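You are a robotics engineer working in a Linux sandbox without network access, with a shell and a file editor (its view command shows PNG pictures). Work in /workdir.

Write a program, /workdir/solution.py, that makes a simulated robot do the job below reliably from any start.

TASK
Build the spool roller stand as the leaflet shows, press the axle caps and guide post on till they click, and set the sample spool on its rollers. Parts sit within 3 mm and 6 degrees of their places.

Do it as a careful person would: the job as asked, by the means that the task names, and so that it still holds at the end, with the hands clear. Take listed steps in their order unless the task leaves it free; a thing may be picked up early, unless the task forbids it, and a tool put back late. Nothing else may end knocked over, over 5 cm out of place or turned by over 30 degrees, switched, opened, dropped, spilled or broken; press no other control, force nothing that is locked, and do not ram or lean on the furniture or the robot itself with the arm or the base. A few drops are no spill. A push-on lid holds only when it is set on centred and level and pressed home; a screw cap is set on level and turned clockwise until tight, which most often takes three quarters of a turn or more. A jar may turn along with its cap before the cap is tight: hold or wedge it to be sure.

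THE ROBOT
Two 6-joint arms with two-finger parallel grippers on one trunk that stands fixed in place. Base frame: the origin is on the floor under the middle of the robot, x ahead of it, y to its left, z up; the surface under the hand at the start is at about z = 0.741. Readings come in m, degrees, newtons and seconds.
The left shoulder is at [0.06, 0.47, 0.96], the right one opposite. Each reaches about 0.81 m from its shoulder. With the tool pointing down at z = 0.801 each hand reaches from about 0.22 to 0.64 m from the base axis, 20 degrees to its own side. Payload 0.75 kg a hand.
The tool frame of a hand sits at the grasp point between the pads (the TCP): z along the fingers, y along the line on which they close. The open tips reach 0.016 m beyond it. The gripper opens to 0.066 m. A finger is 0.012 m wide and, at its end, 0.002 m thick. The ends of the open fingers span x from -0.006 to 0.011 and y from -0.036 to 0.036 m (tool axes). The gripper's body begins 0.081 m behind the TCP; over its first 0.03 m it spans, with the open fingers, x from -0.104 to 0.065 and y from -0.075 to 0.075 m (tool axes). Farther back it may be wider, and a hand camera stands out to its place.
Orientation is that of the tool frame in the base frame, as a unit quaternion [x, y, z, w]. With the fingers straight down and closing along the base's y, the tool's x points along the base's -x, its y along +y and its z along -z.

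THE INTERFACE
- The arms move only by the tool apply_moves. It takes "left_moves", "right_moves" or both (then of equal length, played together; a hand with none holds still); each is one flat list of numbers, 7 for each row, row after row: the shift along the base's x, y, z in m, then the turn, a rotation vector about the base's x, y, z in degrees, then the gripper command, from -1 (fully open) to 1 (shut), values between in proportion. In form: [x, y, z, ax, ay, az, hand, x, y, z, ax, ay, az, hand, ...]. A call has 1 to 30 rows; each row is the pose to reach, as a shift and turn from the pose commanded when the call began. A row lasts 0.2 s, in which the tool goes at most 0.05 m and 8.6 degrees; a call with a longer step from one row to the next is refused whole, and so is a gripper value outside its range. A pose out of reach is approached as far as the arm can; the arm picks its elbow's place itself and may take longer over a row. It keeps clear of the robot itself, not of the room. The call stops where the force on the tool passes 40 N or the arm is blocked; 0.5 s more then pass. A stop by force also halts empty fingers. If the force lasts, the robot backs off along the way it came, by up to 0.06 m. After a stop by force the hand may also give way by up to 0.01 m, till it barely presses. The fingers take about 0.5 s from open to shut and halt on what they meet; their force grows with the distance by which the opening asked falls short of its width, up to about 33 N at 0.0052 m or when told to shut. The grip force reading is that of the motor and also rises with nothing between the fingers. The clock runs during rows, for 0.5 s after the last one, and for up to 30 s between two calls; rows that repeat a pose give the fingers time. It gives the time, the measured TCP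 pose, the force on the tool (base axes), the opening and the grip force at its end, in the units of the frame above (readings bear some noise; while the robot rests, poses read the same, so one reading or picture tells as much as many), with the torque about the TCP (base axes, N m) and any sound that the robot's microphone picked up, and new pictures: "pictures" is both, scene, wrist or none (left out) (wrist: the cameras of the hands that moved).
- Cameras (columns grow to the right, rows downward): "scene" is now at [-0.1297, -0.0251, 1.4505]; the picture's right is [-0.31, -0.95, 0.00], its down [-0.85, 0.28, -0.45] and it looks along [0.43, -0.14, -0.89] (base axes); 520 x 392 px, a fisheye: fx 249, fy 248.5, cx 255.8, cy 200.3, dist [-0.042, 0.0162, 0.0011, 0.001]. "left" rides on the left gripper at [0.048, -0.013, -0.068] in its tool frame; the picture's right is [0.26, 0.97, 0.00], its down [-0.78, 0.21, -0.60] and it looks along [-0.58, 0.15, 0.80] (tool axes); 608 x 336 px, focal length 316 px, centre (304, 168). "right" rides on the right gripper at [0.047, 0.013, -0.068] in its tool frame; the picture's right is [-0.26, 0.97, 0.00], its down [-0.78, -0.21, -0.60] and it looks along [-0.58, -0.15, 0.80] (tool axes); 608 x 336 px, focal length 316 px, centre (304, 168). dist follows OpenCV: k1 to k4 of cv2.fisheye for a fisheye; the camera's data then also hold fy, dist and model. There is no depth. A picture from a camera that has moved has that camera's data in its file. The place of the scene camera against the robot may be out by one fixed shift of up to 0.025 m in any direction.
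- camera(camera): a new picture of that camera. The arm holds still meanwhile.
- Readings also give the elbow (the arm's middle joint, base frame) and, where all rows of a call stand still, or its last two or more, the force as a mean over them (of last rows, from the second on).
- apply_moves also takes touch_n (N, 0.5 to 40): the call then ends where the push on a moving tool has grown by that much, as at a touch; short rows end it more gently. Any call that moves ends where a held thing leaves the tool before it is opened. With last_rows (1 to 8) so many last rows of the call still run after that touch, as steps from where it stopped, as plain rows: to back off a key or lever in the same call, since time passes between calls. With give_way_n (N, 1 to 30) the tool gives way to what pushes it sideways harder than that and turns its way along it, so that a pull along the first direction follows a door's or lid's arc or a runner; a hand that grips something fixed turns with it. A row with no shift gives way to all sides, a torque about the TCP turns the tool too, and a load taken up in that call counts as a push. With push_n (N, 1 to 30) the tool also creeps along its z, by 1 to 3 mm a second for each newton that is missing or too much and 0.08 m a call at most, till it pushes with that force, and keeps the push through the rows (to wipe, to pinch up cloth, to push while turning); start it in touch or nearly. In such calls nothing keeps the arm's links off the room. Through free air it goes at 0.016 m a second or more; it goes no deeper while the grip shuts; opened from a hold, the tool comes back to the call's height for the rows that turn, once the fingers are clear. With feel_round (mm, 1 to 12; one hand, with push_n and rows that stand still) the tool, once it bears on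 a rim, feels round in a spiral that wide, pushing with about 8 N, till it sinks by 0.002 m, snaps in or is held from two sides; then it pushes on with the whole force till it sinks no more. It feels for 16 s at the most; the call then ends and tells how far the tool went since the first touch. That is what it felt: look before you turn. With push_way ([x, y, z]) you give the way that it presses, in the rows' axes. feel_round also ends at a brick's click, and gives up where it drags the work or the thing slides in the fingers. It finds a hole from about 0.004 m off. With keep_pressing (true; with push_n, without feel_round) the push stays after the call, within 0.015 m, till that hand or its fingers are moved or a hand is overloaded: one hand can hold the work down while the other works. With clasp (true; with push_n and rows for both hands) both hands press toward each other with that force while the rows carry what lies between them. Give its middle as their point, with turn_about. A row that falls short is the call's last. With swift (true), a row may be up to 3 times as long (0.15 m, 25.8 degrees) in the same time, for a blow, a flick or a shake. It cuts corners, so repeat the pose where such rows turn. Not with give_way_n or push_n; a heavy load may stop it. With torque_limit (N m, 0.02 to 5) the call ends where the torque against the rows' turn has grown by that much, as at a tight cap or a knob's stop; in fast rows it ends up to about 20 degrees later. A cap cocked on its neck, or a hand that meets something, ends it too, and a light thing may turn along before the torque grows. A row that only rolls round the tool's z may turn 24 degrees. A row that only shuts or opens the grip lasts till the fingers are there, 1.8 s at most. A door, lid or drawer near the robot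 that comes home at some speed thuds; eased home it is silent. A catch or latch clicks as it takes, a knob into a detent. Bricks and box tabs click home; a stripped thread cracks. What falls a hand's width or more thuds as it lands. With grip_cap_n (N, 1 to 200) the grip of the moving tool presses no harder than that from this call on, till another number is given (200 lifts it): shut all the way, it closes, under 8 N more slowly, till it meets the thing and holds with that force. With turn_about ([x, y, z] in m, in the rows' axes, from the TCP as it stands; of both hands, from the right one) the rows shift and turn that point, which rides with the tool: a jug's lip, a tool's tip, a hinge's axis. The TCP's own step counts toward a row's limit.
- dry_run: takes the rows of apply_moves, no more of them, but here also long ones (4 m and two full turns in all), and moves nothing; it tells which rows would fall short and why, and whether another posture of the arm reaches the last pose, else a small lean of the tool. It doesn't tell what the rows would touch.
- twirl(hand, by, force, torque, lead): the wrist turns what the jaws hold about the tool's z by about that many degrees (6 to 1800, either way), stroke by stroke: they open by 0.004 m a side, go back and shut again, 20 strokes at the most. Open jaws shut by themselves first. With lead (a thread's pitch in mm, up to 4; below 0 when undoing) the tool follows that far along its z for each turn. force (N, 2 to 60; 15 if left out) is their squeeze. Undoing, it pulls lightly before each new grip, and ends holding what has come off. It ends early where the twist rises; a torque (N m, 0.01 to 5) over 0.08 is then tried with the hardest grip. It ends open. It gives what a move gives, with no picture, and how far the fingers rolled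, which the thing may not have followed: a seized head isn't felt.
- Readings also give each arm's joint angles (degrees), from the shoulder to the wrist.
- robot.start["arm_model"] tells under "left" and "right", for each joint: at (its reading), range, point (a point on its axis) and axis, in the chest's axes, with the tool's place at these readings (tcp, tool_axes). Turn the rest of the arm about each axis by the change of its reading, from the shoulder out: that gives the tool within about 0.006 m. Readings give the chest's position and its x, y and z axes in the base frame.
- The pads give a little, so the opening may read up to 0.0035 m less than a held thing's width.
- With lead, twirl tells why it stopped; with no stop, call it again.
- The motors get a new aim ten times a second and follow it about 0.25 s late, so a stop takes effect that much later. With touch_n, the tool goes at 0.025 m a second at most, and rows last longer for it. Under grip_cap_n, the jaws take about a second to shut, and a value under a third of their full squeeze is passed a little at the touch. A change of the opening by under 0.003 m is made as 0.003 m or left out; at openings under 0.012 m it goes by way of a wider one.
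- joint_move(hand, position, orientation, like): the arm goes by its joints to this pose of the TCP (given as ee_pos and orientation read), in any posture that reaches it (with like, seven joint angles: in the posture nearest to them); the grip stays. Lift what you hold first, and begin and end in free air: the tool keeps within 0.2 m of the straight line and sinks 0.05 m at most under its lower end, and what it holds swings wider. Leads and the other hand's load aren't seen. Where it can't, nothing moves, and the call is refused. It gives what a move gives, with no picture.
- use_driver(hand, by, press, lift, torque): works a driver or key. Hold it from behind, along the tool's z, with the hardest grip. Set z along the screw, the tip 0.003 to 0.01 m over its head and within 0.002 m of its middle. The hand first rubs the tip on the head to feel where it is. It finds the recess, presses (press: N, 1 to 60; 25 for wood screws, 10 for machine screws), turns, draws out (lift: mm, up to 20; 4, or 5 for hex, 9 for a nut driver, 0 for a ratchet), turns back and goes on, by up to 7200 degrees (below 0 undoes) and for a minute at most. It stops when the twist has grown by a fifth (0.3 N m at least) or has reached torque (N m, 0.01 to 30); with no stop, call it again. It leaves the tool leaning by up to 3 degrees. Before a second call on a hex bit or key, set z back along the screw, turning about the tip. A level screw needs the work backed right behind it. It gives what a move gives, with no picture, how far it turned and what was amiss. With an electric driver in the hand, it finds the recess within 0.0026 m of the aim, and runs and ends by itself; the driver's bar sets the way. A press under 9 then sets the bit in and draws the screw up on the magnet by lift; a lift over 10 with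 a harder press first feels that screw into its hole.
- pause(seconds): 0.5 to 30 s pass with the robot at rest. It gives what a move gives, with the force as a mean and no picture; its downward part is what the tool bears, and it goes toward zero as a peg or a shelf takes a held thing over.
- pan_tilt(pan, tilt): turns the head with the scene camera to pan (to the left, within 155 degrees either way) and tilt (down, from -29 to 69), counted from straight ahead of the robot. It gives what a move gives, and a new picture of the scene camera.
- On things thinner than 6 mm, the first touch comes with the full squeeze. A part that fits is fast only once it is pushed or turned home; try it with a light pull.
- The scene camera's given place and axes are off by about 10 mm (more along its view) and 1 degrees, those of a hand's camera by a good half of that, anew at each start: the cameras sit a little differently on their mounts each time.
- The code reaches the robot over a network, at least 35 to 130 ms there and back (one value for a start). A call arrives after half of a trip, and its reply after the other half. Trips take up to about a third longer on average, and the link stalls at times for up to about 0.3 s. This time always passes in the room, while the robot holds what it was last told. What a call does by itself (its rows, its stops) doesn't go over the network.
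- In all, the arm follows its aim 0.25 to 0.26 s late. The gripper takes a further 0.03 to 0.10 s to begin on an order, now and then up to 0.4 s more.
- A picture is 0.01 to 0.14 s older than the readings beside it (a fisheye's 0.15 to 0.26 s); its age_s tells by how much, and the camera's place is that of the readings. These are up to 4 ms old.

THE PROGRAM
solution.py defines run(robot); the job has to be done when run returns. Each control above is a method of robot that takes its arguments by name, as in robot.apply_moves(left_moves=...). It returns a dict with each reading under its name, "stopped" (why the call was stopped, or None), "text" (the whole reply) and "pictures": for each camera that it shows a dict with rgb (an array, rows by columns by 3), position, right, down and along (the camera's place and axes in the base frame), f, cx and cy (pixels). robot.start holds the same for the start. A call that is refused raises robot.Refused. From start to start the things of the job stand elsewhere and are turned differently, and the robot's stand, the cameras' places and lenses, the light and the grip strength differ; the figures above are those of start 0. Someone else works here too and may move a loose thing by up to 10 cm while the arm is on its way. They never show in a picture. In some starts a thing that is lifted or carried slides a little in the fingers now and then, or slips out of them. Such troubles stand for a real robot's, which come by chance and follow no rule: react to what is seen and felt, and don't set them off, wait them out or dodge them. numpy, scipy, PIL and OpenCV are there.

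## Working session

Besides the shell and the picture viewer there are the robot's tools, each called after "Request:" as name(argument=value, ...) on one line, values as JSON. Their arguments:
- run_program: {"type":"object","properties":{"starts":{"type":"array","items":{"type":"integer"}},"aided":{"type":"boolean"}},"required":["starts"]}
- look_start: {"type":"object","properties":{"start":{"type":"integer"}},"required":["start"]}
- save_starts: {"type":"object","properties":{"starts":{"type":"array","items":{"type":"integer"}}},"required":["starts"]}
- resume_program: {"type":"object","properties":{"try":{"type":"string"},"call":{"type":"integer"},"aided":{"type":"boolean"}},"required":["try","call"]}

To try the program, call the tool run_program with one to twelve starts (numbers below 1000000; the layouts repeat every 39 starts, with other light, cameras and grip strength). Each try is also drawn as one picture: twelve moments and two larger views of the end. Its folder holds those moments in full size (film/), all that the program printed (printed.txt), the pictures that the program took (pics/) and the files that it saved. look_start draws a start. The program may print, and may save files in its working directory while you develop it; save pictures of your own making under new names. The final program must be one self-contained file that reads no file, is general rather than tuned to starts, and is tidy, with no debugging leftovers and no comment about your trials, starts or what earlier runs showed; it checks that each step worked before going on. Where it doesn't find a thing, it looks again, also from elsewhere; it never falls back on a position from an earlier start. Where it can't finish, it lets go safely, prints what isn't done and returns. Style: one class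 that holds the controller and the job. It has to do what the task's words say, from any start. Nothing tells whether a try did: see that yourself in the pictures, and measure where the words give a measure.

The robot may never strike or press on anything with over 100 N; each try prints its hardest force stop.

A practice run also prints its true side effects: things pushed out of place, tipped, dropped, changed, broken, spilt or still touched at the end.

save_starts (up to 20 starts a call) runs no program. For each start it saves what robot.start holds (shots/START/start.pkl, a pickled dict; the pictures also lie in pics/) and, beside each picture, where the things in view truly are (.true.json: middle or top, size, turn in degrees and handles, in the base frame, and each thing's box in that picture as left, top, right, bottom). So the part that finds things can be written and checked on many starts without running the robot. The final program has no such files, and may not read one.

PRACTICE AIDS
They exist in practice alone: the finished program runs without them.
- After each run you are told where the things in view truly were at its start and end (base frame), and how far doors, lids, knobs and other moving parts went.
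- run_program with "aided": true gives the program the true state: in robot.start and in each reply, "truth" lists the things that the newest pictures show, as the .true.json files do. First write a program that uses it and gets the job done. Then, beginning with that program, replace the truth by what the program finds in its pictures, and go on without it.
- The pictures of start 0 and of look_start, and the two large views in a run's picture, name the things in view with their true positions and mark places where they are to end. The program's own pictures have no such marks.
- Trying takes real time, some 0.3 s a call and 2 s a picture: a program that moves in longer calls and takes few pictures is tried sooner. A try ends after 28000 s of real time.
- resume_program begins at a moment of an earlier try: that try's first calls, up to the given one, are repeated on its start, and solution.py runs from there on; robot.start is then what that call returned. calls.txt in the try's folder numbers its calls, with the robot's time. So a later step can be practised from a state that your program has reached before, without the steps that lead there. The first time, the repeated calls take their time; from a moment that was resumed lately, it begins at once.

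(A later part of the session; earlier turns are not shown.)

View /workdir/runs/102_start4/film.png

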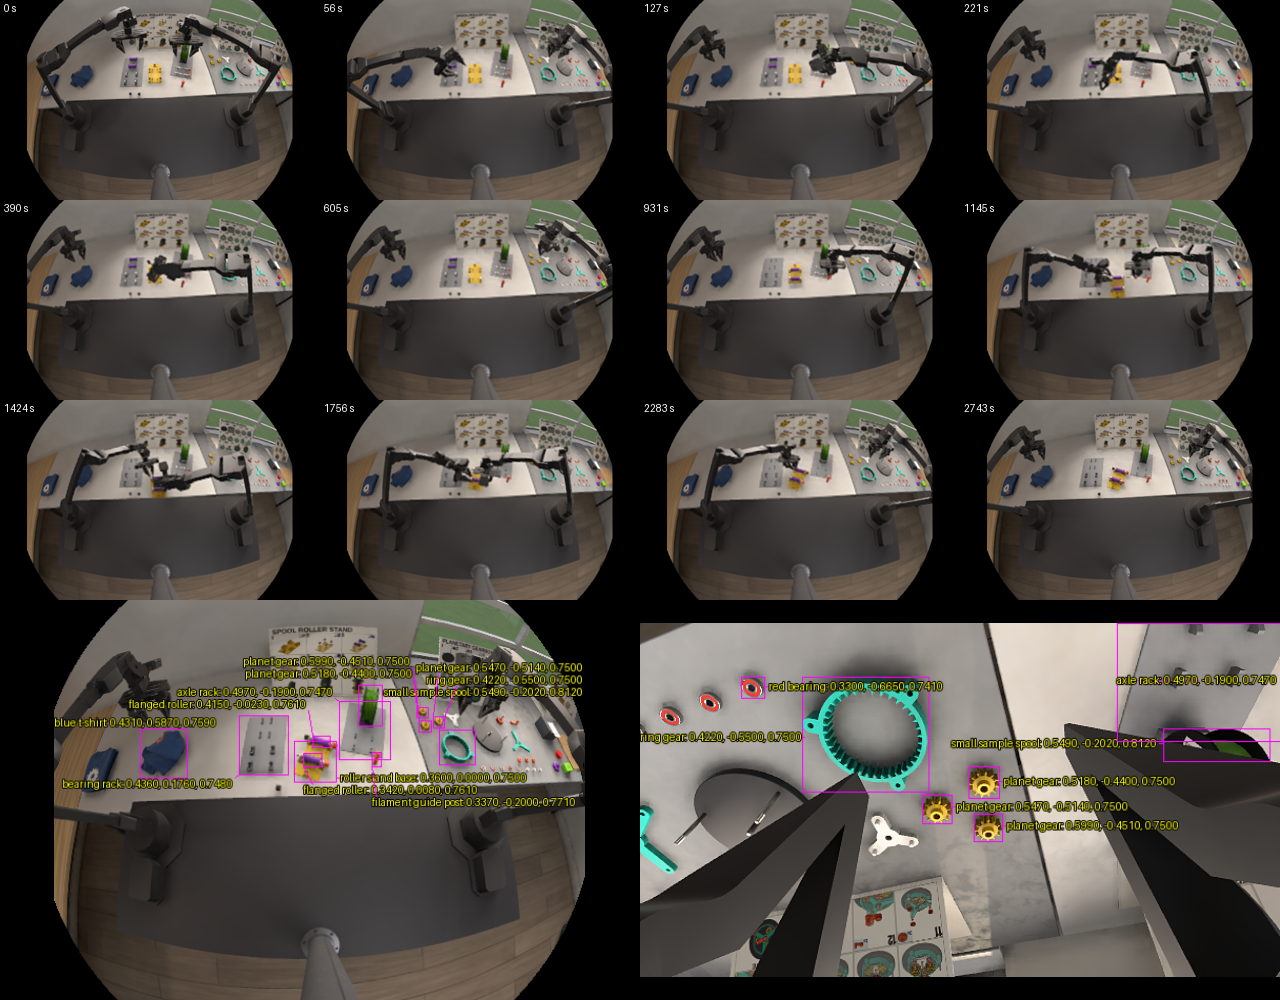

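```bash
cd /workdir; cat src/20_arm.py; python3 - <<'E'
exec(open('tools/ofit.py').read())
L=load('102_start11')
for i in range(214,228):
    c=L['calls'][i]
    if c[0]!='camera': _print(i,c[0],round(c[2]['right_grip_width']*1000,1),np.round(c[2]['right_ee_pos'],4))
E
```

```text
# ---------------------------------------------------------------- the arms

SHOULDER = {'left': np.array([0.06, 0.47, 0.96]), 'right': np.array([0.06, -0.47, 0.96])}
LINKS = np.array([[0, 0, 0], [0, 0, 0], [0.05955, 0, 0.3], [0, 0, 0.3], [0, 0, 0], [0, 0, 0]])
AXES = np.array([Z, Y, Y, Z, Y, Z])
TOOL_LENGTH = 0.19974
JOINT_SIGNS = {'left': np.array([-1, 1, 1, -1, 1, -1]), 'right': np.ones(6)}
JOINT_LOW = np.radians([-120, -80, 30, -130, 14, -168])
JOINT_HIGH = np.radians([120, 66, 165, 130, 122, 168])
STIFFNESS = np.array([1.25, 4.7, 3.8, 1.2, 1.85, 0.25]) / DEG


def chain(side, q):
    """The frames of the six joints and of the tool."""
    frames, T = [], pose(SHOULDER[side])
    for link, axis, angle in zip(LINKS, AXES, q):
        T = T @ pose(link, axis * angle)
        frames.append(T)
    return np.array(frames + [T @ pose(Z * TOOL_LENGTH)])


def forward(side, q):
    return chain(side, q)[6]


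def jacobian(side, q, point):
    """The shift and turn that each joint gives to a point that rides with the tool."""
    frames = chain(side, q)[:6]
    axes = np.einsum('jab,jb->ja', frames[:, :3, :3], AXES)
    return np.hstack([np.cross(axes, point - frames[:, :3, 3]), axes]).T


def sag(side, q):
    """How far the arm's own weight bends each joint."""
    frames = chain(side, q)
    limbs = [unit(frames[2, :3, 3] - frames[1, :3, 3]), frames[2, :3, 2], frames[6, :3, 2]]
    moments = [[0, 5.6, 0, 0, 0, 0], [0, 2.1, 2.1, 0, 0, 0], [0, 0.5, 0.5, 0.5, 0.5, 0]]
    return (np.cross(limbs, -Z) @ jacobian(side, q, 0)[3:] * moments).sum(0) / STIFFNESS


def wrench(force, offset=(0, 0, 0)):
    """A force that acts at an offset from the fingertips, with its moment about them."""
    return np.r_[force, np.cross(offset, force)]


def lead(side, q, push):
    """How far the motors must lead the joints to bear the arm and to exert a wrench."""
    return jacobian(side, q, apply(forward(side, q), FINGERTIPS)).T @ push / STIFFNESS - sag(side, q)


def strength(side, point, way):
    """The most newtons with which the soft waist joint lets an arm push at a point."""
    return 7 * DEG * STIFFNESS[0] / max(abs(np.cross(point - SHOULDER[side], way)[2]), 0.28)


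def friction(side, q):
    """How far each joint trails its motor when it slides."""
    return np.radians([0.28, 0.27, 0.2, 0.08, 0.08, 0.24]) + abs(sag(side, q)) * [0, 0.38, 0.38, 0, 0, 0]


def softness(side, q, way):
    """How far the fingertips yield along a direction for each newton."""
    return ((way @ jacobian(side, q, apply(forward(side, q), FINGERTIPS))[:3]) ** 2 / STIFFNESS).sum()


def inverse(side, T):
    """Joint angles, elbow up and wrist unflipped, for a tool pose or an array of them."""
    wrist = T[..., :3, 3] - TOOL_LENGTH * T[..., :3, 2] - SHOULDER[side]
    upper, lower, span = norm(LINKS[2]), norm(LINKS[3]), norm(wrist, axis=-1)
    crook = np.arctan2(LINKS[2, 0], LINKS[2, 2])
    waist = np.arctan2(wrist[..., 1], wrist[..., 0])
    shoulder = np.arccos(wrist[..., 2] / span) - crook - np.arccos(
        np.clip((span ** 2 + upper ** 2 - lower ** 2) / (2 * span * upper), -1, 1))
    elbow = crook + np.arccos(np.clip((span ** 2 - upper ** 2 - lower ** 2) / (2 * upper * lower), -1, 1))
    pitch = shoulder + elbow
    forearm = np.stack([np.cos(waist) * np.sin(pitch), np.sin(waist) * np.sin(pitch), np.cos(pitch)], -1)
    hinge = np.stack([-np.sin(waist), np.cos(waist), 0 * waist], -1)
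    R = np.stack([np.cross(hinge, forearm), hinge, forearm], -2) @ T[..., :3, :3]
    return np.stack([waist, shoulder, elbow, np.arctan2(R[..., 1, 2], R[..., 0, 2]),
                     np.arccos(np.clip(R[..., 2, 2], -1, 1)), np.arctan2(R[..., 2, 1], -R[..., 2, 0])], -1)


def strain(side, T):
    """How awkward tool poses are: stretched, leaning or near a joint's end. Infinite out of reach."""
    q = inverse(side, T)
    leeway = np.minimum(q - JOINT_LOW, JOINT_HIGH - q).min(-1)
    cramps = [(70 * DEG - q[..., 2]) / (28 * DEG), 1.5 - q[..., 4] / (20 * DEG), 1.5 - leeway / (8 * DEG)]
    cost = (np.maximum(cramps, 0) ** 2).sum(0) + 0.05 * (q[..., 3] ** 2 + q[..., 5] ** 2) + 2 * (1 + T[..., 2, 2])
    return np.where(leeway > 0, cost, np.inf)


def row_count(side, a, b):
    """How many rows of a moderate length lead from one set of joint angles to another."""
    tools = [forward(side, q) for q in np.linspace(a, b, 7)]
    steps = np.array([gap(T, U) for T, U in zip(tools, tools[1:])]).reshape(6, 2, 3)
    return 6 * (norm(steps, axis=2) / [40 * MM, 7.5 * DEG]).max()


def read_joints(side, reply):
    """The joint readings, sharpened by the finer reading of the tool's pose."""
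    q = np.radians(np.delete(reply[side + '_joint angles'], 2)) * JOINT_SIGNS[side]
    tool = pose(reply[side + '_ee_pos'], Rotation.from_quat(reply[side + '_orientation']).as_rotvec())
    weight = np.repeat([1 / (0.07 * MM), 1 / (0.05 * DEG)], 3)
    rows = np.vstack([jacobian(side, q, tool[:3, 3]) * weight[:, None], np.eye(6) / (0.035 * DEG)])
    misfit = np.r_[gap(forward(side, q), tool) * weight, np.zeros(6)]
    return q + np.linalg.lstsq(rows, misfit, rcond=None)[0]


214 joint_move 16.6 [0.31 0.08 0.82]
215 joint_move 16.6 [0.32 0.08 0.81]
216 joint_move 16.6 [0.33 0.08 0.8 ]
217 joint_move 16.6 [0.33 0.08 0.79]
218 joint_move 16.6 [0.34 0.08 0.78]
219 joint_move 16.6 [0.34 0.08 0.78]
220 joint_move 16.6 [0.34 0.08 0.78]
221 apply_moves 13.3 [0.34 0.08 0.78]
222 apply_moves 22.2 [0.34 0.08 0.78]
223 joint_move 22.2 [0.34 0.08 0.78]
224 joint_move 22.2 [0.33 0.08 0.79]
225 joint_move 22.2 [0.32 0.08 0.81]
226 joint_move 22.2 [0.31 0.07 0.82]
227 joint_move 22.2 [0.31 0.08 0.82]
```

```bash
cd /workdir; for s in 2 34 29 9; do echo == $s; n=$(grep -m1 '> mount 8' runs/102_start$s/ev.txt | awk '{print $1}'); tools/ov.sh 102_start$s $n | sed 's/axle cap/cap/g' | cut -c1-900; done; for s in 3 5 7 10; do echo == $s; n=$(grep -m1 '> mount 8' runs/102_start$s/ev.txt | awk '{print $1}'); tools/ov.sh 102_start$s $n | sed 's/axle cap/cap/g' | cut -c1-900; done
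```

```text
== 2
s7 [0 -.5 0] .6;1574 Ll;1619 > refind cap;1645 Ll;s8 [-1.4 -.5 1.4] 1.6;1689 P8;4xv12 .4;1709 heard: snap;1xv17 -1.1;s8 [-.1 .3 -.3] .6;1744 Ll;1796 > refind cap;1900 !cap is nowhere to be seen;1905 > refind cap;2013 !cap is nowhere to be seen;2018 > refind cap;2112 !cap is nowhere to be seen;2115 > refind cap;2208 !cap is nowhere to be seen;2213 > refind cap;2313 !cap is nowhere to be seen;2318 > refind cap;2414 !cap is nowhere to be seen;2419 > refind cap;2534 !cap is nowhere to be seen;2539 > refind cap;2640 !cap is nowhere to be seen;2645 > refind cap;2741 !cap is nowhere to be seen;2746 > refind cap;2838 !cap is nowhere to be seen;
== 34
s7 [.1 0 0] 1.2;1856 Ll;1903 > refind cap;2029 !cap is nowhere to be seen;2032 > refind cap;2125 !cap is nowhere to be seen;2128 > refind cap;2209 !cap is nowhere to be seen;2214 > refind cap;2312 !cap is nowhere to be seen;2317 > refind cap;2404 !cap is nowhere to be seen;2407 > refind cap;2500 !cap is nowhere to be seen;2503 > refind cap;2596 !cap is nowhere to be seen;2599 > refind cap;2696 !cap is nowhere to be seen;2699 > refind cap;2783 !cap is nowhere to be seen;2786 > refind cap;2836 > refind cap;2930 !cap is nowhere to be seen;
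== 29
s7 [-.1 -.3 -.3] .3;1319 Ll;s8 [.6 .4 -1] 1.1;1364 P8;8xv31 -3.3;s8 [.9 .4 -1.6] 1.3;s4 [.2 0 -.1] .3;s6 [2.8 -.1 .7] .8;1423 P6;11xv32 -2.6;1471 P8;8xv28 -3.3;s8 [.3 .2 -1.6] 1.8;s4 [-.8 .1 0] .2;s6 [2.5 .2 1] .1;1533 P6;9xv0 -7.9;1581 P8;1587 !base does not show where it should be;s4 [.5 .9 .9] 2.6;s6 [1 -.5 0] 1.1;1617 > refind cap;1636 !cap cannot be gripped;1639 > refind cap;s4 [.1 1.1 1.1] 3.1;s6 [1 -.6 -.1] 1.3;1683 > move_to_spot cap;1738 Ll;s4 [.1 1 1.3] 3.5;s6 [.7 -.6 -1] 1.4;1800 > refind cap;1821 !cap cannot be gripped;1824 > refind cap;s4 [0 1.1 1.5] 3.3;s6 [.8 -.3 -.6] 1.1;1858 !cap cannot be gripped;1861 > refind cap;s4 [0 1 1.6] 3.4;s6 [.8 -.3 -.5] 1.2;1898 !cap cannot be gripped;1901 > refind cap;s4 [0 1 1.7] 3.4;s6 [.8 -.3 -.4] 1.2;1938 !cap cannot be gripped;1941 > refind cap;s4 [0 1.1 1.8] 3.3;s6 [.8 -.2 -.3] 1;1978 !cap cannot be gripped;
== 9
s7 [.7 .9 -.5] 2.3;4654 Ll;s8 [-1.4 0 .3] 1;4725 P8;4xv12 .3;4747 heard: snap;1xv15 -1.3;s8 [-.1 .2 0] 1.2;4791 Lr;4848 > refind cap;4923 Lr;4979 > refind cap;5004 !cap cannot be gripped;5007 > refind cap;5029 !cap cannot be gripped;5032 > refind cap;5055 !cap cannot be gripped;5058 > refind cap;5080 !cap cannot be gripped;5083 > refind cap;5106 !cap cannot be gripped;5109 > refind cap;5130 !cap cannot be gripped;5133 > refind cap;5155 !cap cannot be gripped;5158 > refind cap;5180 !cap cannot be gripped;5183 > refind cap;5205 !cap cannot be gripped;
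== 3
s7 [0 -.2 -.1] .4;2109 Ll;s8 [-1.4 .5 -.3] 1.9;2154 P8;8xv22 -.9;2176 heard: snap;s8 [.1 .1 -.6] .3;2211 Lr;s9 [-2.2 .3 -1.2] 1;2256 P9;4xv9 .5;2277 heard: snap;1xv14 -.9;s9 [-.2 .4 -1.1] .7;2317 Lr;s10 [-.3 .5 1.5] .3;2363 P10;2389 heard: snap;s10 [0 .1 -.1] .1;s4 [.8 -.1 .5] .3;s5 [.9 .1 .1] .5;2446 Lr;s11 [-.1 .1 -.6] .2;
== 5
s7 [0 -.2 -.3] 1.3;1313 Ll;s8 [-1.3 .3 -.3] .9;1361 P8;4xv12 .4;1383 heard: snap;1xv19 -1.4;1420 Ll;s9 [-2.5 .5 0] 1.9;1467 P9;4xv13 .4;1488 heard: snap;1xv19 -1.2;s9 [.1 .4 -.3] 1.3;1506 > slide_base;1529 l force on tool pa;1557 > refind base;1563 > slide_base;1612 Lr;s10 [.1 .7 1.8] .4;1656 P10;1677 heard: snap;s10 [.2 .4 .3] .8;s4 [-.8 .1 -.1] .6;s5 [-.7 .4 .3] 1;1730 Lr;s11 [-.5 -.4 -.8] .9;
== 7
s7 [0 .1 0] .7;1665 Ll;s8 [-1.4 -.2 .5] 3.7;1716 P8;4xv13 .5;1735 heard: snap;1xv19 -1;s8 [-.1 .1 -.6] .9;1775 Lr;s9 [-1.7 0 -.2] 1;1815 P9;4xv13 .5;1832 heard: snap;1xv20 -1;s9 [-.2 0 -.5] 1;1872 Lr;s10 [-.5 .2 1.2] 1.3;1918 P10;1942 heard: snap;s10 [-.1 .1 0] .6;s4 [.7 .3 .4] .2;s5 [.7 .3 .4] .8;1997 Lr;s11 [-1.2 -.2 -.2] .1;
== 10
s7 [-.2 .7 .2] 1.2;1283 Ll;s8 [-1.3 -.8 .2] .7;1326 P8;4xv13 .6;1344 heard: snap;1xv16 -1.9;s8 [.6 -.1 -.6] .2;1377 Ll;s9 [-1.6 .1 -.2] .3;1421 P9;4xv13 .8;1445 heard: snap;1xv20 -1.1;s9 [-.2 -.1 -.7] .2;1483 Lr;s10 [0 -.2 1.5] .4;1530 P10;1553 heard: snap;s10 [-.1 0 0] .7;s4 [0 .2 .1] .4;s5 [.5 .2 .1] .2;1607 Lr;s11 [-.9 .3 -.9] .5;
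```

```bash
cd /workdir; cat tools/tru.py tools/pics.py | cut -c1-250; python3 tools/ev.py 102_start2 1555 1622; python3 tools/tru.py 102_start2 1570 1622 60 | tail -12
```

```text
# tru.py RUN lo hi y: true places in the stand's frame at each picture
import sys,glob,pickle,numpy as np
d=sorted(glob.glob(f'/workdir/runs/{sys.argv[1]}*'),key=len)[0]; L=pickle.load(open(d+'/log.pkl','rb')); y=float(sys.argv[4]); last=''
for i in range(int(sys.argv[2]),min(int(sys.argv[3]),len(L['calls']))):
    n,_,r=L['calls'][i]
    if n!='camera': continue
    T=r['truth']; T=T['things'] if isinstance(T,dict) else T; B=[t for t in T if t['name']=='roller stand base']
    if not B: continue
    B=B[0]; a=np.radians(B['yaw']); R=np.array([[np.cos(a),np.sin(a),0],[-np.sin(a),np.cos(a),0],[0,0,1]]); o=f"B{B['centre'][:2]}{B['yaw']:.0f}/{B['tilt']}"
    for t in T:
        p=R@(np.array(t['centre'])-[*B['centre'][:2],B['foot_top_z'][0]])*1000-[0,y,24]
        if abs(p[1])<30 and abs(p[0])<130 and t is not B and 'rack' not in t['name']: o+=f" {t['name'].split()[-1][:3]}({p[0]:.0f} {p[1]:.0f} {p[2]:.0f} y{(t['yaw']-B['yaw'])%180-90:.0f} t{t['tilt']-90})"
    if o!=last: print(i,o)
    last=o
# usage: pics.py RUN cols scale idx... (picture order index; a-b ranges)
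exec(open('/workdir/tools/dev.py').read())
d=sorted(glob.glob(f'/workdir/runs/{sys.argv[1]}*'),key=len)[0]; L=pickle.load(open(d+'/log.pkl','rb'))
P=[(i,c[2]) for i,c in enumerate(L['calls']) if c[0]=='camera']; ims=[]
for a in sys.argv[4:]:
    lo,hi=(a.split('-')*2)[:2]
    for i,r in P:
        if int(lo)<=i<=int(hi):
            (n,p),=r['pictures'].items(); im=p['rgb'][...,::-1]; im=cv2.resize(im if n=='scene' else im[::-1,::-1],None,fx=float(sys.argv[3]),fy=float(sys.argv[3]),interpolation=cv2.INTER_AREA)
            cv2.putText(im,f'{i}{n[0]}',(3,14),0,.5,(0,0,255),1); ims.append(im)
mont(ims,int(sys.argv[2]))
1559 f316 seiz axle cap 1.00/91 d [.5 .5 .1 0 -.1 -.3] err[.2 -1.6 .4] tilt 90 
1559 > close_on left axle cap 
1571 width 19 grasp err [-.1 .9 .2 .6 .2 0] 
1574 > line_up left axle cap 
1587 f317 gaug base .75/436 d [-.6 -.8 -.3 -.1 .2 .1] err[-.8 -2.9 1.2] 
1587 f318 gaug base .63/321 d [-.2 1.9 -.9 0 -.3 -.2] err[-1 -1 .4] 
1587 f319 gaug base .63/167 d [.1 -.2 .1 0 -.1 0] err[-.9 -1.2 .4] 
1587 f320 tie base .75/437 d [.1 -1.5 .6 -.1 .3 .1] err[-.8 -2.7 1] 
1587 f321 insp axle cap NONE 
1587 f322 gaug axle cap NONE 
1587 f323 gaug axle cap .56/44 d [-.1 -.4 -1 .5 0 -.1] err[-.9 -1.5 1.3] tilt 91 
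1602 > release left 
1607 > mount 8 
1613 f324 lies base .84/674 d [1.4 -1 .3 .2 -.2 -1.1] err[-.5 -1.2 .7] 
1616 f325 tie base .72/442 d [-.5 -1.1 -.4 0 .1 -.2] err[-1 -2.2 .3] 
1616 f326 lies axle cap NONE 
1619 f327 tie base .78/488 d [-.2 0 0 .2 .1 0] err[-.7 -1.2 .7] 
1619 f328 lies axle cap .51/185 d [-.4 2.8 -1 0 6.9 -.6] err[.1 -.9 1.5] tilt 90 
1619 > seize axle cap axle cap 
1619 > refind axle cap 
1622 f329 lies base .85/677 d [.2 .2 .1 .2 0 -.1] err[-.3 -1 .8] 
1576 B[0.379, 0.07]-81/0 bea(-36 -1 0 y24 t6) bea(35 -1 0 y-3 t2) rol(-2 -0 -1 y1 t0) axl(0 -0 0 y-1 t0) cap(-73 2 44 y-2 t1)
1585 B[0.379, 0.07]-81/0 bea(-36 -1 0 y24 t6) bea(35 -1 0 y-3 t2) rol(-2 -0 -1 y1 t0) axl(0 -0 0 y-1 t0) cap(-69 1 -1 y-2 t1)
1612 B[0.38, 0.069]-82/0 bea(-35 -1 0 y22 t6) bea(36 -0 0 y-3 t2) rol(-1 -0 -1 y2 t1) axl(1 -1 0 y-2 t-1) cap(-53 -0 0 y0 t0)
```

```bash
cd /workdir; python3 tools/tru.py 102_start2 1744 1830 -20 | tail -4; python3 tools/ev.py 102_start2 1744 1810 | cut -c1-120; echo; python3 tools/tru.py 102_start34 1850 1930 60 | tail -4;  python3 tools/ev.py 102_start34 1850 1920| cut -c1-120; cat tools/fits.py | cut -c1-300
```

```text
1746 B[0.38, 0.068]-83/0 bea(-36 0 0 y35 t6) bea(35 1 0 y-18 t-3) rol(-0 -0 -1 y0 t0) axl(1 -0 0 y0 t0) cap(-66 1 43 y8 t6)
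1757 B[0.38, 0.068]-83/0 bea(-36 0 0 y35 t6) bea(35 1 0 y-18 t-3) rol(-0 -0 -1 y0 t0) axl(1 -0 0 y0 t0) cap(-72 1 -2 y8 t6)
1789 B[0.381, 0.066]-82/0 bea(-36 1 0 y32 t7) bea(36 -0 0 y-15 t-3) rol(0 -0 0 y-2 t1) axl(1 -0 0 y-1 t-1) cap(-53 0 0 y-2 t0)
1744 > line_up left axle cap 
1759 f348 gaug base .83/219 d [0 -1.1 .1 .1 .1 .1] err[.2 -1.7 .7] 
1759 f349 gaug base .64/243 d [-.7 .3 -.2 0 .3 -.1] err[-.4 -1.4 .5] 
1759 f350 gaug base .63/150 d [0 -.3 .5 0 0 -.1] err[-.5 -1.7 .9] 
1759 f351 tie base .82/219 d [0 .1 .1 0 0 .2] err[-.5 -1.6 1.1] 
1759 f352 insp axle cap .79/59 d [0 0 -1.1 -5.9 -.7 0] err[-.5 -1.7 1.6] tilt 96 
1774 > release left 
1779 > mount 9 
1790 f353 lies base .82/430 d [.5 -2.2 -.7 -.1 -.3 .7] err[-1 -1.9 .2] 
1793 f354 tie base .77/603 d [.3 -.5 .6 0 .2 .2] err[-.7 -2.4 .8] 
1793 f355 lies axle cap .59/166 d [-.7 2.2 -1.9 1.3 -1 .5] err[-1.3 -1.8 -.3] tilt 90 
1796 f356 tie base .82/562 d [.5 .1 .2 -.1 0 .2] err[-.5 -1.8 .5] 
1796 f357 lies axle cap NONE 
1796 > seize axle cap axle cap 
1796 > refind axle cap 
1799 f358 lies base .84/441 d [0 .1 0 -.1 0 .1] err[-1 -1.8 .2] 
1802 f359 tie base .78/601 d [.1 -.4 .4 .1 .2 .1] err[-.9 -2.1 .6] 
1802 f360 lies axle cap .57/165 d [-.5 1.7 -.7 1.1 -2.3 -.4] err[-1.3 -1.6 -.4] tilt 90 
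1805 f361 tie base .82/571 d [.6 -.1 .2 0 0 .1] err[-.4 -1.8 .5] 
1805 f362 lies axle cap NONE 
1805 > find axle cap 

1858 B[0.391, 0.01]-77/0 bea(-36 -0 0 y6 t4) bea(36 1 0 y-3 t5) rol(-2 -0 -1 y0 t0) axl(1 0 0 y0 t0) cap(-74 -5 47 y-3 t0)
1869 B[0.391, 0.01]-77/0 bea(-36 -0 0 y6 t4) bea(36 1 0 y-3 t5) rol(-2 -0 -1 y0 t0) axl(1 0 0 y0 t0) cap(-68 1 0 y-6 t1)
1896 B[0.392, 0.009]-78/0 bea(-36 -0 0 y6 t4) bea(35 -0 0 y-3 t5) rol(-2 -0 -1 y0 t0) axl(0 -1 0 y1 t0) cap(-53 -1 0 y-3 t0)
1853 width 19.1 grasp err [-.6 .5 -.2 0 .1 .2] 
1856 > line_up left axle cap 
1871 f256 gaug base .82/419 d [.9 .8 0 .1 0 .5] err[6.7 -1.1 1.7] 
1871 f257 gaug base NONE 
1871 f258 gaug base .54/249 d [-1.3 -.1 .1 .1 .1 -.4] err[5.4 -1.2 1.7] 
1871 f259 tie base .82/417 d [1.2 .1 .1 0 0 .4] err[6.5 -1 1.8] 
1871 f260 insp axle cap .62/92 d [1 -1.1 -.7 0 -.2 .2] err[5.3 -1.5 1.2] tilt 91 
1885 > release left 
1890 > mount 8 
1897 f261 lies base .83/583 d [1.2 -1.2 -.5 0 -.3 -1] err[5.6 -1.4 1.2] 
1900 f262 tie base .74/415 d [-.3 -.2 -.5 -.1 .1 .2] err[5.3 -1.6 .8] 
1900 f263 lies axle cap .54/172 d [-.7 1.9 -1.8 -.8 1.9 -.7] err[6 -1.1 .9] tilt 90 
1903 f264 tie base .66/489 d [-.5 .1 -.4 0 .1 0] err[5.1 -1.3 .8] 
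1903 f265 lies axle cap .57/183 d [.3 -.3 -.5 .3 .1 -.4] err[6.3 -1.4 .4] tilt 90 
1903 > seize axle cap axle cap 
1903 > refind axle cap 
1906 f266 lies base .85/594 d [.1 -.2 .1 0 0 -.1] err[5.7 -1.6 1.3] 
1909 f267 tie base .71/423 d [-.7 -.3 -.5 -.2 .2 .3] err[4.9 -1.8 .9] 
1909 f268 lies axle cap .55/173 d [-.1 1.4 -.9 .7 -3.6 -2.3] err[6.2 -1.2 1.1] tilt 90 
1911 f269 tie base .64/502 d [-.2 .3 -.3 -.1 .1 .2] err[5.5 -1.3 1.1] 
1911 f270 lies axle cap .56/179 d [.3 -.3 -.5 .3 -1.5 1.1] err[6.5 -1.5 .6] tilt 90 
1911 > find axle cap 
1917 f280 find axle cap .43/66 d [4.2 2.8 0 0 0 4.4] err[12.3 -3 -13.8] tilt 90 
# usage: fits.py RUN cols scale WxH|- fit...
exec(open('/workdir/tools/replay.py').read()); L=load(sys.argv[1]); ims=[]
for i in sys.argv[5:]:
    if ':' in i: L=load(i.split(':')[0]); i=i.split(':')[1]
    b,t,V,F=restore(L,int(i))
    for v in V: ims.append(show(b,t,v,F['pose'],float(sys.argv[3]),None if sys.argv[4]=='-' else tuple(map(int,sys.argv[4].split('x'))))); cv2.putText(ims[-1],i,(3,14),0,.5,(0,0,255),1)
mont(ims,int(sys.argv[2]))
```

```bash
cd /workdir; cat src/50_vision.py
```

```text
# ---------------------------------------------------------------- seeing

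HUES = {'yellow': (30, 64, 0.5), 'orange': (-8, 26, 0.5), 'purple': (255, 315, 0.35),
        'green': (68, 135, 0.4), 'blue': (195, 240, 0.35)}
PALETTE = ['nothing', *HUES, 'black', 'grey', 'steel', 'chrome', 'unseen']
TINTS = {'yellow': (0.5, 0.5, -1.1), 'orange': (1.0, -0.6, -0.5), 'purple': (0.9, -2.1, 1.1),
         'green': (-0.4, 1.1, -0.8), 'blue': (-1.6, 0.0, 1.5), 'black': (-0.15, -0.2, -0.15)}


def make_view(rgb, camera, focal, centre):
    """A pinhole picture, balanced so that the table is white, with the camera's pose."""
    rgb = rgb.astype(np.float32)
    sample = rgb[::4, ::4].reshape(-1, 3)
    greys = sample[np.ptp(sample, axis=1) <= 0.35 * sample.max(1)]
    white = greys[greys.sum(1) >= np.percentile(greys.sum(1), 70)].mean(0) if len(greys) else 255
    rgb /= white + 1
    return Record(rgb=rgb, camera=camera, focal=focal, centre=np.array(centre), hidden=np.zeros(rgb.shape[:2], bool),
                  grain=np.median(np.abs(np.diff(rgb.mean(2)))))


def has_colour(rgb, colour, strictness=1):
    """Which pixels show one of the parts' colours."""
    hue, saturation, value = np.moveaxis(cv2.cvtColor(np.maximum(rgb, 0), cv2.COLOR_RGB2HSV), -1, 0)
    if colour == 'black':
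        return (value < 0.45) & (saturation * value < 0.08)
    low, high, least = HUES[colour]
    return ((hue - low) % 360 < high - low) & (saturation > least * strictness) & (saturation * value > 0.07)


def project(view, points):
    """Pixels and depths of points."""
    local = apply(inv(view.camera), points)
    return local[..., :2] / np.maximum(local[..., 2:], 2 * MM) * view.focal + view.centre, local[..., 2]


def backproject(view, pixel, height):
    """The point at a height that a pixel shows."""
    ray = view.camera[:3, :3] @ np.r_[(np.asarray(pixel) - view.centre) / view.focal, 1]
    return view.camera[:3, 3] + ray * (height - view.camera[2, 3]) / min(ray[2], -0.05)


def render(view, bodies):
    """A picture of (shape, pose) bodies, later ones in front: for each pixel its number in PALETTE."""
    image = np.zeros(view.hidden.shape, np.uint8)
    for shape, T in bodies:
        solids = [(*project(view, apply(T, corners)), paint) for corners, paint in zip(shape.solids, shape.colours)]
        for pixels, depths, paint in sorted(solids, key=lambda solid: -solid[1].mean()):
            if depths.mean() > 0:
                outline = cv2.convexHull(np.round(pixels * 8).astype(np.int32))
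                cv2.fillConvexPoly(image, outline, PALETTE.index(paint), cv2.LINE_8, 3)
    return image


def hollowness(view, T):
    """How unlike its rim the middle of a cap's front looks."""
    rings = np.array([np.insert(polygon(radius), 0, 7, axis=1) for radius in (1, 2, 3, 5.8, 6.6)]) * MM
    pixels = np.float32(project(view, apply(T, rings))[0])
    shades = np.log(0.01 + cv2.remap(cv2.GaussianBlur(view.rgb.mean(2), (0, 0), 1.5), pixels, None, cv2.INTER_LINEAR))
    return np.abs(shades[:3] - np.median(shades[3:])).mean()


def placed(group, T):
    return [(shape, T @ offset) for shape, offset in group]


def grown(mask, pixels):
    disc = cv2.getStructuringElement(cv2.MORPH_ELLIPSE, (2 * pixels + 1,) * 2)
    return cv2.dilate(mask.astype(np.uint8), disc) > 0


def unobstructed(view, points, bodies):
    """Which points lie in the picture with neither a finger nor another thing in front."""
    pixels, depths = project(view, points)
    free = (depths > 0.01) & (pixels > 3).all(1) & (pixels < np.array(view.hidden.shape[::-1]) - 4).all(1)
    free[free] = ~view.hidden[tuple(np.round(pixels[free, ::-1]).astype(int).T)]
    eye = view.camera[:3, 3]
    rays = unit(points - eye)
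    for shape, T in bodies:
        near = free & (norm(np.cross(rays, T[:3, 3] - eye), axis=1) < shape.radius)
        if near.any():
            free[near] = cast(shape, apply(inv(T), eye), apply(inv(T), points[near])) > 0.99
    return free


def visible_edges(view, shape, T, bodies):
    """The edge points of a shape that a view should show, each with the outward direction in the picture."""
    eye = apply(inv(T), view.camera[:3, 3])
    sight = unit(eye - shape.points)
    one, other = (shape.faces * sight).sum(2)
    outline = one * other < 0
    crease = (one > 0.15) & (other > 0.15) & ((shape.faces[0] * shape.faces[1]).sum(1) < 0.85)
    index = np.flatnonzero(outline | crease)
    index = index[unobstructed(view, apply(T, shape.points[index]), bodies)]
    index = index[cast(shape, eye, shape.points[index]) > 0.995]
    points = shape.points[index]
    outward = unit(np.cross(sight[index], shape.runs[index]))
    outward *= np.sign((outward * (shape.faces[0] + shape.faces[1] * outline[:, None])[index]).sum(1) + 1e-9)[:, None]
    pixel = outward * norm(points - eye, axis=1)[:, None] / view.focal
    outer = outline[index]
    for apart in 1, 3.5:
        outer[outer] = np.isinf(cast(shape, eye, (points + apart * pixel)[outer]))
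    outer = np.where(shape.paint[index] == 'blue', other[index] > 0.35, outer)
    here, onward, beside = project(view, apply(T, [points, points + shape.spacing * shape.runs[index], points + pixel]))[0]
    across = unit((onward - here)[:, ::-1] * [1, -1])
    across *= np.sign((across * (beside - here)).sum(1))[:, None]
    size = np.minimum(norm(onward - here, axis=1) / 2, 1) * (shape.paint[index] != 'unseen')
    shaft, stride = shape.paint[index] == 'chrome', np.ones((len(index), 1))
    stride[shaft, 0] = norm(points[shaft, 1:], axis=1) / 4 * view.focal / project(view, apply(T, points[shaft]))[1]
    points[shaft] *= X
    size[shaft] *= (outer * abs(shape.runs[index, 0]))[shaft]
    return Record(points=points, across=across, stride=stride, size=size, outer=outer, paint=shape.paint[index])


def profiles(image, pixels, steps, reach, smoothness=cv2.INTER_CUBIC):
    """An image along a line through each pixel, at every half step up to so many steps to both sides."""
    grid = np.float32(pixels[:, None] + steps[:, None] * np.arange(-reach, reach + 0.1, 0.5)[:, None])
    return cv2.remap(image, grid, None, smoothness, borderMode=cv2.BORDER_REPLICATE)


def sheen(lines):
    """How much each place along the lines looks like the middle of a shaft that is eight steps thick.

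    A shaft has no outline, as its sides mirror the table. Only its top is unlike the ground on both sides.
    """
    spans = np.lib.stride_tricks.sliding_window_view(lines, 23, axis=1)
    unlike = np.minimum(abs(spans - spans[..., :1]).max(2), abs(spans - spans[..., -1:]).max(2))
    return cv2.blur(np.minimum(10 * unlike, 1) @ np.hanning(23) / 11, (7, 1))[:, 3:-3] - 0.45


def find_edges(view, edges, T, reach):
    """Where the picture shows each edge point, within so many strides across it, and how much that counts."""
    pixels, steps = project(view, apply(T, edges.points))[0], edges.across * edges.stride
    if not len(pixels):
        return pixels, np.zeros(0)
    lines = profiles(view.rgb, pixels, steps, reach + 2)
    drops = lines[:, 2:-4] - lines[:, 4:-2]
    strength = np.abs(drops.mean(2))
    worth = np.where(edges.outer, 1.0, 0.3 * (reach < 3.5)) * edges.size
    for colour in set(edges.paint[edges.outer]):
        own = (edges.paint == colour) & edges.outer
        if colour in TINTS:
            inside = has_colour(lines[own], colour, 0.6)[:, :-6] | (colour == 'black')
            strength[own] = (drops[own] @ np.float32(TINTS[colour])) * inside
        elif colour == 'chrome':
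            strength[own] = sheen(profiles(view.rgb, pixels[own], steps[own], reach + 7.5))
    strength *= profiles(np.uint8(~view.hidden), pixels, steps, reach + 0.5, cv2.INTER_NEAREST)
    before, here, after = strength[:, :-2], strength[:, 1:-1], strength[:, 2:]
    offsets = np.arange(-reach, reach + 0.1, 0.5)
    peaks = here * (here >= before) * (here >= after)
    best = np.arange(len(peaks)), np.argmax(peaks * np.exp(-0.5 * (offsets / reach) ** 2), axis=1)
    between = (before - after)[best] / ((before - 2 * here + after)[best] - 1e-9)
    found = pixels + steps * (offsets[best[1]] + 0.25 * np.clip(between, -1, 1))[:, None]
    return found, worth * (peaks[best] > max(0.025, 4 * view.grain))


def edge_equations(view, edges, T, found):
    """The misfit of edge points in strides, and its change with a shift and turn of the shape."""
    points, across = apply(T, edges.points), edges.across / edges.stride
    pixels, depths = project(view, points)
    slope = np.c_[across * view.focal, -(across * (pixels - view.centre)).sum(1)] / depths[:, None]
    slope = slope @ view.camera[:3, :3].T
    return ((pixels - found) * across).sum(1), np.c_[slope, np.cross(points - T[:3, 3], slope)]


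def fit(sights, guess, prior, reaches, jolt=np.zeros(6)):
    """Fits one pose to sights: a view, the group of bodies that it shows, and others that may be in the way."""
    T = moved(guess, jolt)
    for reach in reaches:
        matches = []
        for view, group, others in sights:
            for number, (shape, offset) in enumerate(group):
                edges = visible_edges(view, shape, T @ offset, [*others, *placed(group[:number] + group[number + 1:], T)])
                edges.points, edges.own = apply(offset, edges.points), number == 0
                matches.append((view, edges, *find_edges(view, edges, T, reach)))
        worth = np.concatenate([match[3] for match in matches])
        for _ in range(4):
            misfit, rows = map(np.concatenate, zip(*[edge_equations(v, e, T, found) for v, e, found, _ in matches]))
            weights = worth / (1 + (4 * misfit / reach) ** 2) / (reach / 2) ** 2
            information = rows.T @ (rows * weights[:, None])
            T = moved(T, -np.linalg.solve(information + prior, rows.T @ (weights * misfit) + prior @ gap(guess, T)))
    counted, own = np.hstack([np.outer((1, edges.own), edges.outer * edges.size) for _, edges, _, _ in matches])
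    agreeing = (worth > 0) & (np.abs(misfit) < 1)
    support = max(agreeing @ counted / max(counted.sum(), 1), agreeing @ own / (own.sum() + 20))
    return Record(pose=T, information=information, shown=counted.sum(), support=support)


def certainty(spreads, T=np.eye(4), axes=None):
    """The inverse covariance of pose T from three spreads in millimetres and three in degrees.

    They count along the base's axes, or along and about the axes of the given frame.
    """
    rows = np.eye(6)
    if axes is not None:
        rows[:3, 3:] = np.cross(axes[:3, 3] - T[:3, 3], np.eye(3))
        rows = np.kron(np.eye(2), axes[:3, :3].T) @ rows
    rows /= (np.array(spreads) * np.repeat([MM, DEG], 3))[:, None]
    return rows.T @ rows


def search(view, group, poses, reach, seen, painted):
    """Slides each pose over the table by up to so many pixels, till the group's colours best cover the picture's."""
    margin, results = reach + 8, []
    seen = np.pad(seen, margin).astype(np.float32)
    painted = {colour: np.pad(mask, margin) * seen for colour, mask in painted.items()}
    for T in poses:
        image = render(view, placed(group, T))
        x, y, w, h = cv2.boundingRect(image)
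        if w < 2:
            continue
        window = np.s_[y:y + h + 2 * margin, x:x + w + 2 * margin]
        both, either = 0, 1
        for colour, mask in painted.items():
            stamp = np.pad(image[y:y + h, x:x + w] == PALETTE.index(colour), 8)
            common, shown, around = (cv2.matchTemplate(a[window], b.astype(np.float32), cv2.TM_CCORR)
                                     for a, b in ((mask, stamp), (seen, stamp), (mask, grown(stamp, 8))))
            both, either = both + common, either + 0.8 * shown + 0.2 * float(stamp.sum()) + around - common
        _, overlap, _, shift = cv2.minMaxLoc(both / either)
        middle = backproject(view, project(view, T[:3, 3])[0] + shift - reach, T[2, 3])
        results.append(Record(overlap=overlap, pose=pose(middle - T[:3, 3]) @ T))
    return sorted(results, key=lambda result: -result.overlap)


def detect(view, kind, group, rests, table, others):
    """Poses on the table that would explain the patches of a thing's colour in a view, the best first."""
    colours = TINTS.keys() & {paint for shape, _ in group for paint in shape.colours}
    painted = {colour: has_colour(view.rgb, colour) for colour in colours}
    seen = ~view.hidden & ~grown(render(view, others) == PALETTE.index(kind.colour), 4)
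    corners = np.vstack([apply(offset, solid) for shape, offset in group
                         for solid, paint in zip(shape.solids, shape.colours) if paint == kind.colour])
    middle = (corners.min(0) + corners.max(0)) / 2
    apart = 40 if kind is BEARING_RACK else 3
    count, patches = cv2.connectedComponents(np.uint8(grown(painted[kind.colour] & seen, apart)))
    patches, results = patches * (painted[kind.colour] & seen), []
    for number, rest in product(np.argsort(-np.bincount(patches.ravel(), minlength=count)[1:])[:12] + 1, rests):
        pixels = np.argwhere(patches == number)[:, ::-1]
        point = backproject(view, pixels.mean(0), table + apply(rest, middle)[2])
        poses = pose(point) @ turns(Z, 36) @ pose(-apply(rest, middle)) @ rest
        areas = [(render(view, placed(group, T)) == PALETTE.index(kind.colour)).sum() for T in poses[::5]]
        if norm(point[:2]) < 0.9 and max(8, 0.25 * min(areas)) < len(pixels) < 2.5 * max(areas):
            found = [result for result in search(view, group, poses, 12 + apart, seen, painted) if result.overlap > 0.4]
            for _ in range(3):
                results += found[:1]
                found = [result for result in found if norm(gap(result.pose, found[0].pose)[3:]) > 45 * DEG]
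    return sorted(results, key=lambda result: -result.overlap)


def solve_offsets(arms, sights):
    """The joint offsets under which all sights show one level base; also their certainty, the base and the misfit."""
    first = sights[0]
    base = twist(forward(first.arm.side, first.reading + first.arm.offset) @ first.base)
    guess = np.r_[arms[0].offset, arms[1].offset, base[[0, 1, 2, 5]]]
    prior, state = block_diag(arms[0].sureness, arms[1].sureness, np.zeros((4, 4))), guess.copy()
    for round_ in range(8):
        base, normal, pull, misfits = pose(state[12:15], Z * state[15]), prior.copy(), prior @ (state - guess), []
        for sight in sights:
            side, columns = sight.arm.side, np.arange(6) + 6 * HANDS.index(sight.arm.side)
            q, rows = sight.reading + state[columns], np.zeros((6, 16))
            error = gap(base, forward(side, q) @ sight.base)
            rows[:, columns], rows[:, 12:] = jacobian(side, q, base[:3, 3]), -np.eye(6)[:, [0, 1, 2, 5]]
            weight = inv(inv(sight.information) + inv(certainty((0.3, 0.3, 0.3, 0.15, 0.15, 0.15))))
            weight /= 1 + (round_ > 2) * error @ weight @ error / 30
            normal, pull = normal + rows.T @ weight @ rows, pull + rows.T @ weight @ error
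            misfits.append(norm(error[:2]))
        state -= np.linalg.solve(normal, pull)
    spread = inv(normal)
    return state[:12].reshape(2, 6), [inv(spread[k:k + 6, k:k + 6]) for k in (0, 6)], base, np.percentile(misfits, 70)
```

```bash
cd /workdir; cat tools/replay.py | cut -c1-260; python3 tools/fits.py 102_start2 4 2 150x110 355 357 102_start34:263 265 && echo ok
```

```text
exec(open('/workdir/tools/dev.py').read())
def load(tag):
    d=sorted(glob.glob(f'/workdir/runs/{tag}*'),key=len)[0]; return pickle.load(open(d+'/log.pkl','rb'))
class End(BaseException): pass
class Replay:
    class Refused(Exception): pass
    def __init__(s,L,stop=10**9): s.start=L['start']; s.c=L['calls']; s.i=0; s.stop=min(stop,len(s.c))
    def __getattr__(s,n):
        def f(**k):
            if s.i>=s.stop: raise End()
            m,_,r=s.c[s.i]
            if m!=n: print('diverged',s.i,m,n); raise End()
            s.i+=1; return r
        return f
KN={k.name:k for k in (BASE,BEARING,ROLLER,AXLE,CAP,POST,SPOOL,BEARING_RACK,AXLE_RACK)}
def restore(L,i):
    """builder, thing and views of logged fit i"""
    F=L['fits'][i]; b=Builder(Replay(L)); b.table=F['table']
    b.things=[Record(number=n,kind=KN[t[0]],pose=t[1],on=t[2],lost=t[3]) for n,t in enumerate(F['things'])]
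    for t in b.things: t.on=None if t.on is None else b.things[t.on]
    b.base=b.things[0]; V=[]
    for call,side,cam,tool,w in F['views']:
        for h,(P,ww) in F['hands'].items(): b.arms[h].pose,b.arms[h].width=P,ww
        a=b.arms[side]; a.pose,a.width,a.mount=tool,w,inv(tool)@cam; b.robot.i=call; V.append(b.look(a))
    return b,b.things[F['n']],V,F
def show(b,t,v,T,sc=1.5,size=None):
    im=cv2.resize((np.clip(v.rgb[...,::-1]*.85,0,1)**.75*255).astype(np.uint8),None,fx=sc,fy=sc,interpolation=cv2.INTER_CUBIC); g=placed(b.group(t),T); P=[]
    for k,(shape,W) in enumerate(g):
        e=visible_edges(v,shape,W,g[:k]+g[k+1:]+b.bodies(t)+v.hand)
        if not len(e.points): continue
        uv=project(v,apply(W,e.points))[0]; f,w=find_edges(v,e,W,2); ok=(w>0)&(norm(f-uv,axis=1)<1); P+=list(uv)
        for q,o,a in zip(uv,e.outer,ok): cv2.circle(im,tuple(np.round(((q+.5)*sc-.5)*8).astype(int)),6,((0,255,0) if a else (0,0,255)) if o else (255,255,0),-1,cv2.LINE_AA,3)
    if size: im=cv2.getRectSubPix(im,size,tuple(np.round(((np.max(P,0)+np.min(P,0))/2 if P else v.centre)*sc)+.5))
    return np.ascontiguousarray(im[::-1,::-1])
ok
```

View /workdir/v/a.png

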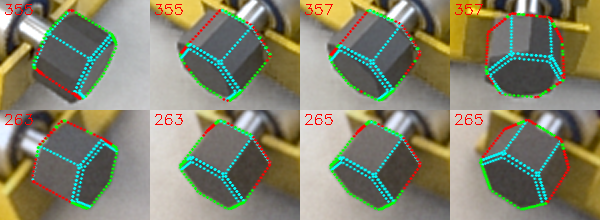

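```bash
cd /workdir; cat tools/dev.py | cut -c1-200; cat > /tmp/a.py <<'E'
exec(open('/workdir/tools/replay.py').read()); ims=[]
for run,ids in (('102_start2',[355,357]),('102_start34',[263,265]),):
    L=load(run)
    for i in ids:
        b,t,V,F=restore(L,i)
        for v in V[(i in(357,265)):]:
            c=project(v,F['pose'][:3,3])[0]
            im=cv2.getRectSubPix((np.clip(v.rgb[...,::-1]*1.3,0,1)**.75*255).astype(np.uint8),(80,80),tuple(np.round(c)+.5))
            ims.append(cv2.resize(im[::-1,::-1],None,fx=4,fy=4,interpolation=cv2.INTER_CUBIC))
mont(ims,3)
E
python3 /tmp/a.py
```

```text
import glob,pickle,json,sys,time
import os; os.environ['OPENBLAS_NUM_THREADS']='1'
_src=''.join(open(f).read() for f in sorted(glob.glob('/workdir/src/[0-9]*.py'))); open('/tmp/all.py','w').write(_src); exec(compile(_src,'/tmp/all.py','exec'))
if os.path.exists('/workdir/v/a.png'): os.remove('/workdir/v/a.png')
np.set_printoptions(precision=2,suppress=True,linewidth=200)
U=np.repeat([MM,DEG],3)
def campose(p):
    T=np.eye(4); T[:3,:3]=Rotation.from_matrix(np.array([p['right'],p['down'],p['along']]).T).as_matrix(); T[:3,3]=p['position']; return T
def pview(p,cam=None): return make_view(p['rgb'],campose(p) if cam is None else cam,p['f'],(p['cx']-.5,p['cy']-.5))
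def draw(view,items,sc=2,size=None,rot=True):
    im=cv2.resize((np.clip(view.rgb[...,::-1]*.85,0,1)**.75*255).astype(np.uint8),None,fx=sc,fy=sc,interpolation=cv2.INTER_CUBIC); c=None
    for shape,T in items:
        e=visible_edges(view,shape,T,[b for b in items if b[1] is not T]); uv=project(view,apply(T,e.points))[0]
        if c is None and len(uv): c=(uv.max(0)+uv.min(0))/2
        for q,o,p in zip(uv,e.outer,e.paint): cv2.circle(im,tuple(np.round(((q+.5)*sc-.5)*8).astype(int)),6,(0,255,255) if p=='unseen' else (0,255,0) if o else (255,255,0),-1,cv2.LINE_AA,3)
    if size:
        if c is None: c=view.centre
        im=cv2.getRectSubPix(im,(size[0],size[1]),tuple(np.round(c*sc)+.5))
    return np.ascontiguousarray(im[::-1,::-1]) if rot else im
def mont(ims,cols,f='/workdir/v/a.png'):
    H=max(i.shape[0] for i in ims);W=max(i.shape[1] for i in ims)
    ims=[cv2.copyMakeBorder(i,0,H-i.shape[0],0,W-i.shape[1],0) for i in ims]
    while len(ims)%cols: ims.append(ims[0]*0)
    cv2.imwrite(f,np.vstack([np.hstack(ims[i:i+cols]) for i in range(0,len(ims),cols)]))
def point_shift(S,S2,P):
    """displacement of edge points P of S when its corners move to those of S2"""
    A=[];B=[];o=0
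    for V in S.solids:
        n=len(V)//2; r=np.arange(n); a=(r+1)%n; A+=[r+o,r+o,r+n+o]; B+=[r+n+o,a+o,a+n+o]; o+=2*n
    A=np.concatenate(A);B=np.concatenate(B); a=S.corners[A]; d=S.corners[B]-a
    t=np.clip(((P[:,None]-a)*d).sum(2)/((d*d).sum(1)+1e-15),0,1); k=norm(P[:,None]-a-t[...,None]*d,axis=2).argmin(1); t=t[np.arange(len(P)),k][:,None]
    return np.array([(c-S.corners)[A[k]]*(1-t)+(c-S.corners)[B[k]]*t for c in S2])
def fit_model(build,spacing,par,keys,obs,reaches,damp=1.,focal=False):
    """obs: records with view, T, guess, prior, arg, group (shared pose)"""
    def corners(p,a): return np.vstack([v for g in build(Record(**p),*a).values() for v in g])*MM
    groups={}
    for o in obs: groups.setdefault(getattr(o,'group',id(o)),[]).append(o)
    for R in reaches:
        cache={}; n=len(keys); H=np.eye(n)*damp; b=np.zeros(n); back=[]; res=[]
        for g in groups.values():
            J=[];r=[];w=[]
            for o in g:
                a=getattr(o,'arg',())
                if a not in cache: cache[a]=make_shape(spacing,**build(Record(**par),*a)),[corners({**par,k:par[k]+.01},a) for k in keys]
                S,S2=cache[a]; o.shape=S; e=visible_edges(o.view,S,o.T,getattr(o,'others',[]))
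                if not len(e.points): continue
                f,wo=find_edges(o.view,e,o.T,R); m,rows=edge_equations(o.view,e,o.T,f)
                J.append(np.c_[rows,np.einsum('kpi,pi->pk',point_shift(S,S2,e.points)@o.T[:3,:3].T,rows[:,:3])/.01]); r.append(m); w.append(wo/(1+(4*m/R)**2)/(R/2)**2); res+=list(abs(m[wo>0]))
                o.support=((abs(m)<1)&(wo>0)&e.outer).sum()/max(1,(e.outer&(e.paint!='unseen')).sum())
            if not J: continue
            J=np.vstack(J);r=np.concatenate(r);w=np.concatenate(w); A=J.T@(J*w[:,None]); c=J.T@(w*r); o=g[0]
            A[:6,:6]+=o.prior; c[:6]+=o.prior@gap(o.guess,o.T); Ai=inv(A[:6,:6])
            H+=A[6:,6:]-A[6:,:6]@Ai@A[:6,6:]; b+=c[6:]-A[6:,:6]@Ai@c[:6]; back.append((g,Ai,A[:6,6:],c[:6]))
        x=-np.linalg.solve(H,b)
        for k,d in zip(keys,x): par[k]+=d
        for g,Ai,A,c in back:
            T=moved(g[0].T,-Ai@(c+A@x))
            for o in g: o.T=T
    print('median',np.median(res).round(2),len(res),' '.join(f'{k}={par[k]:.2f}' for k in keys))
```

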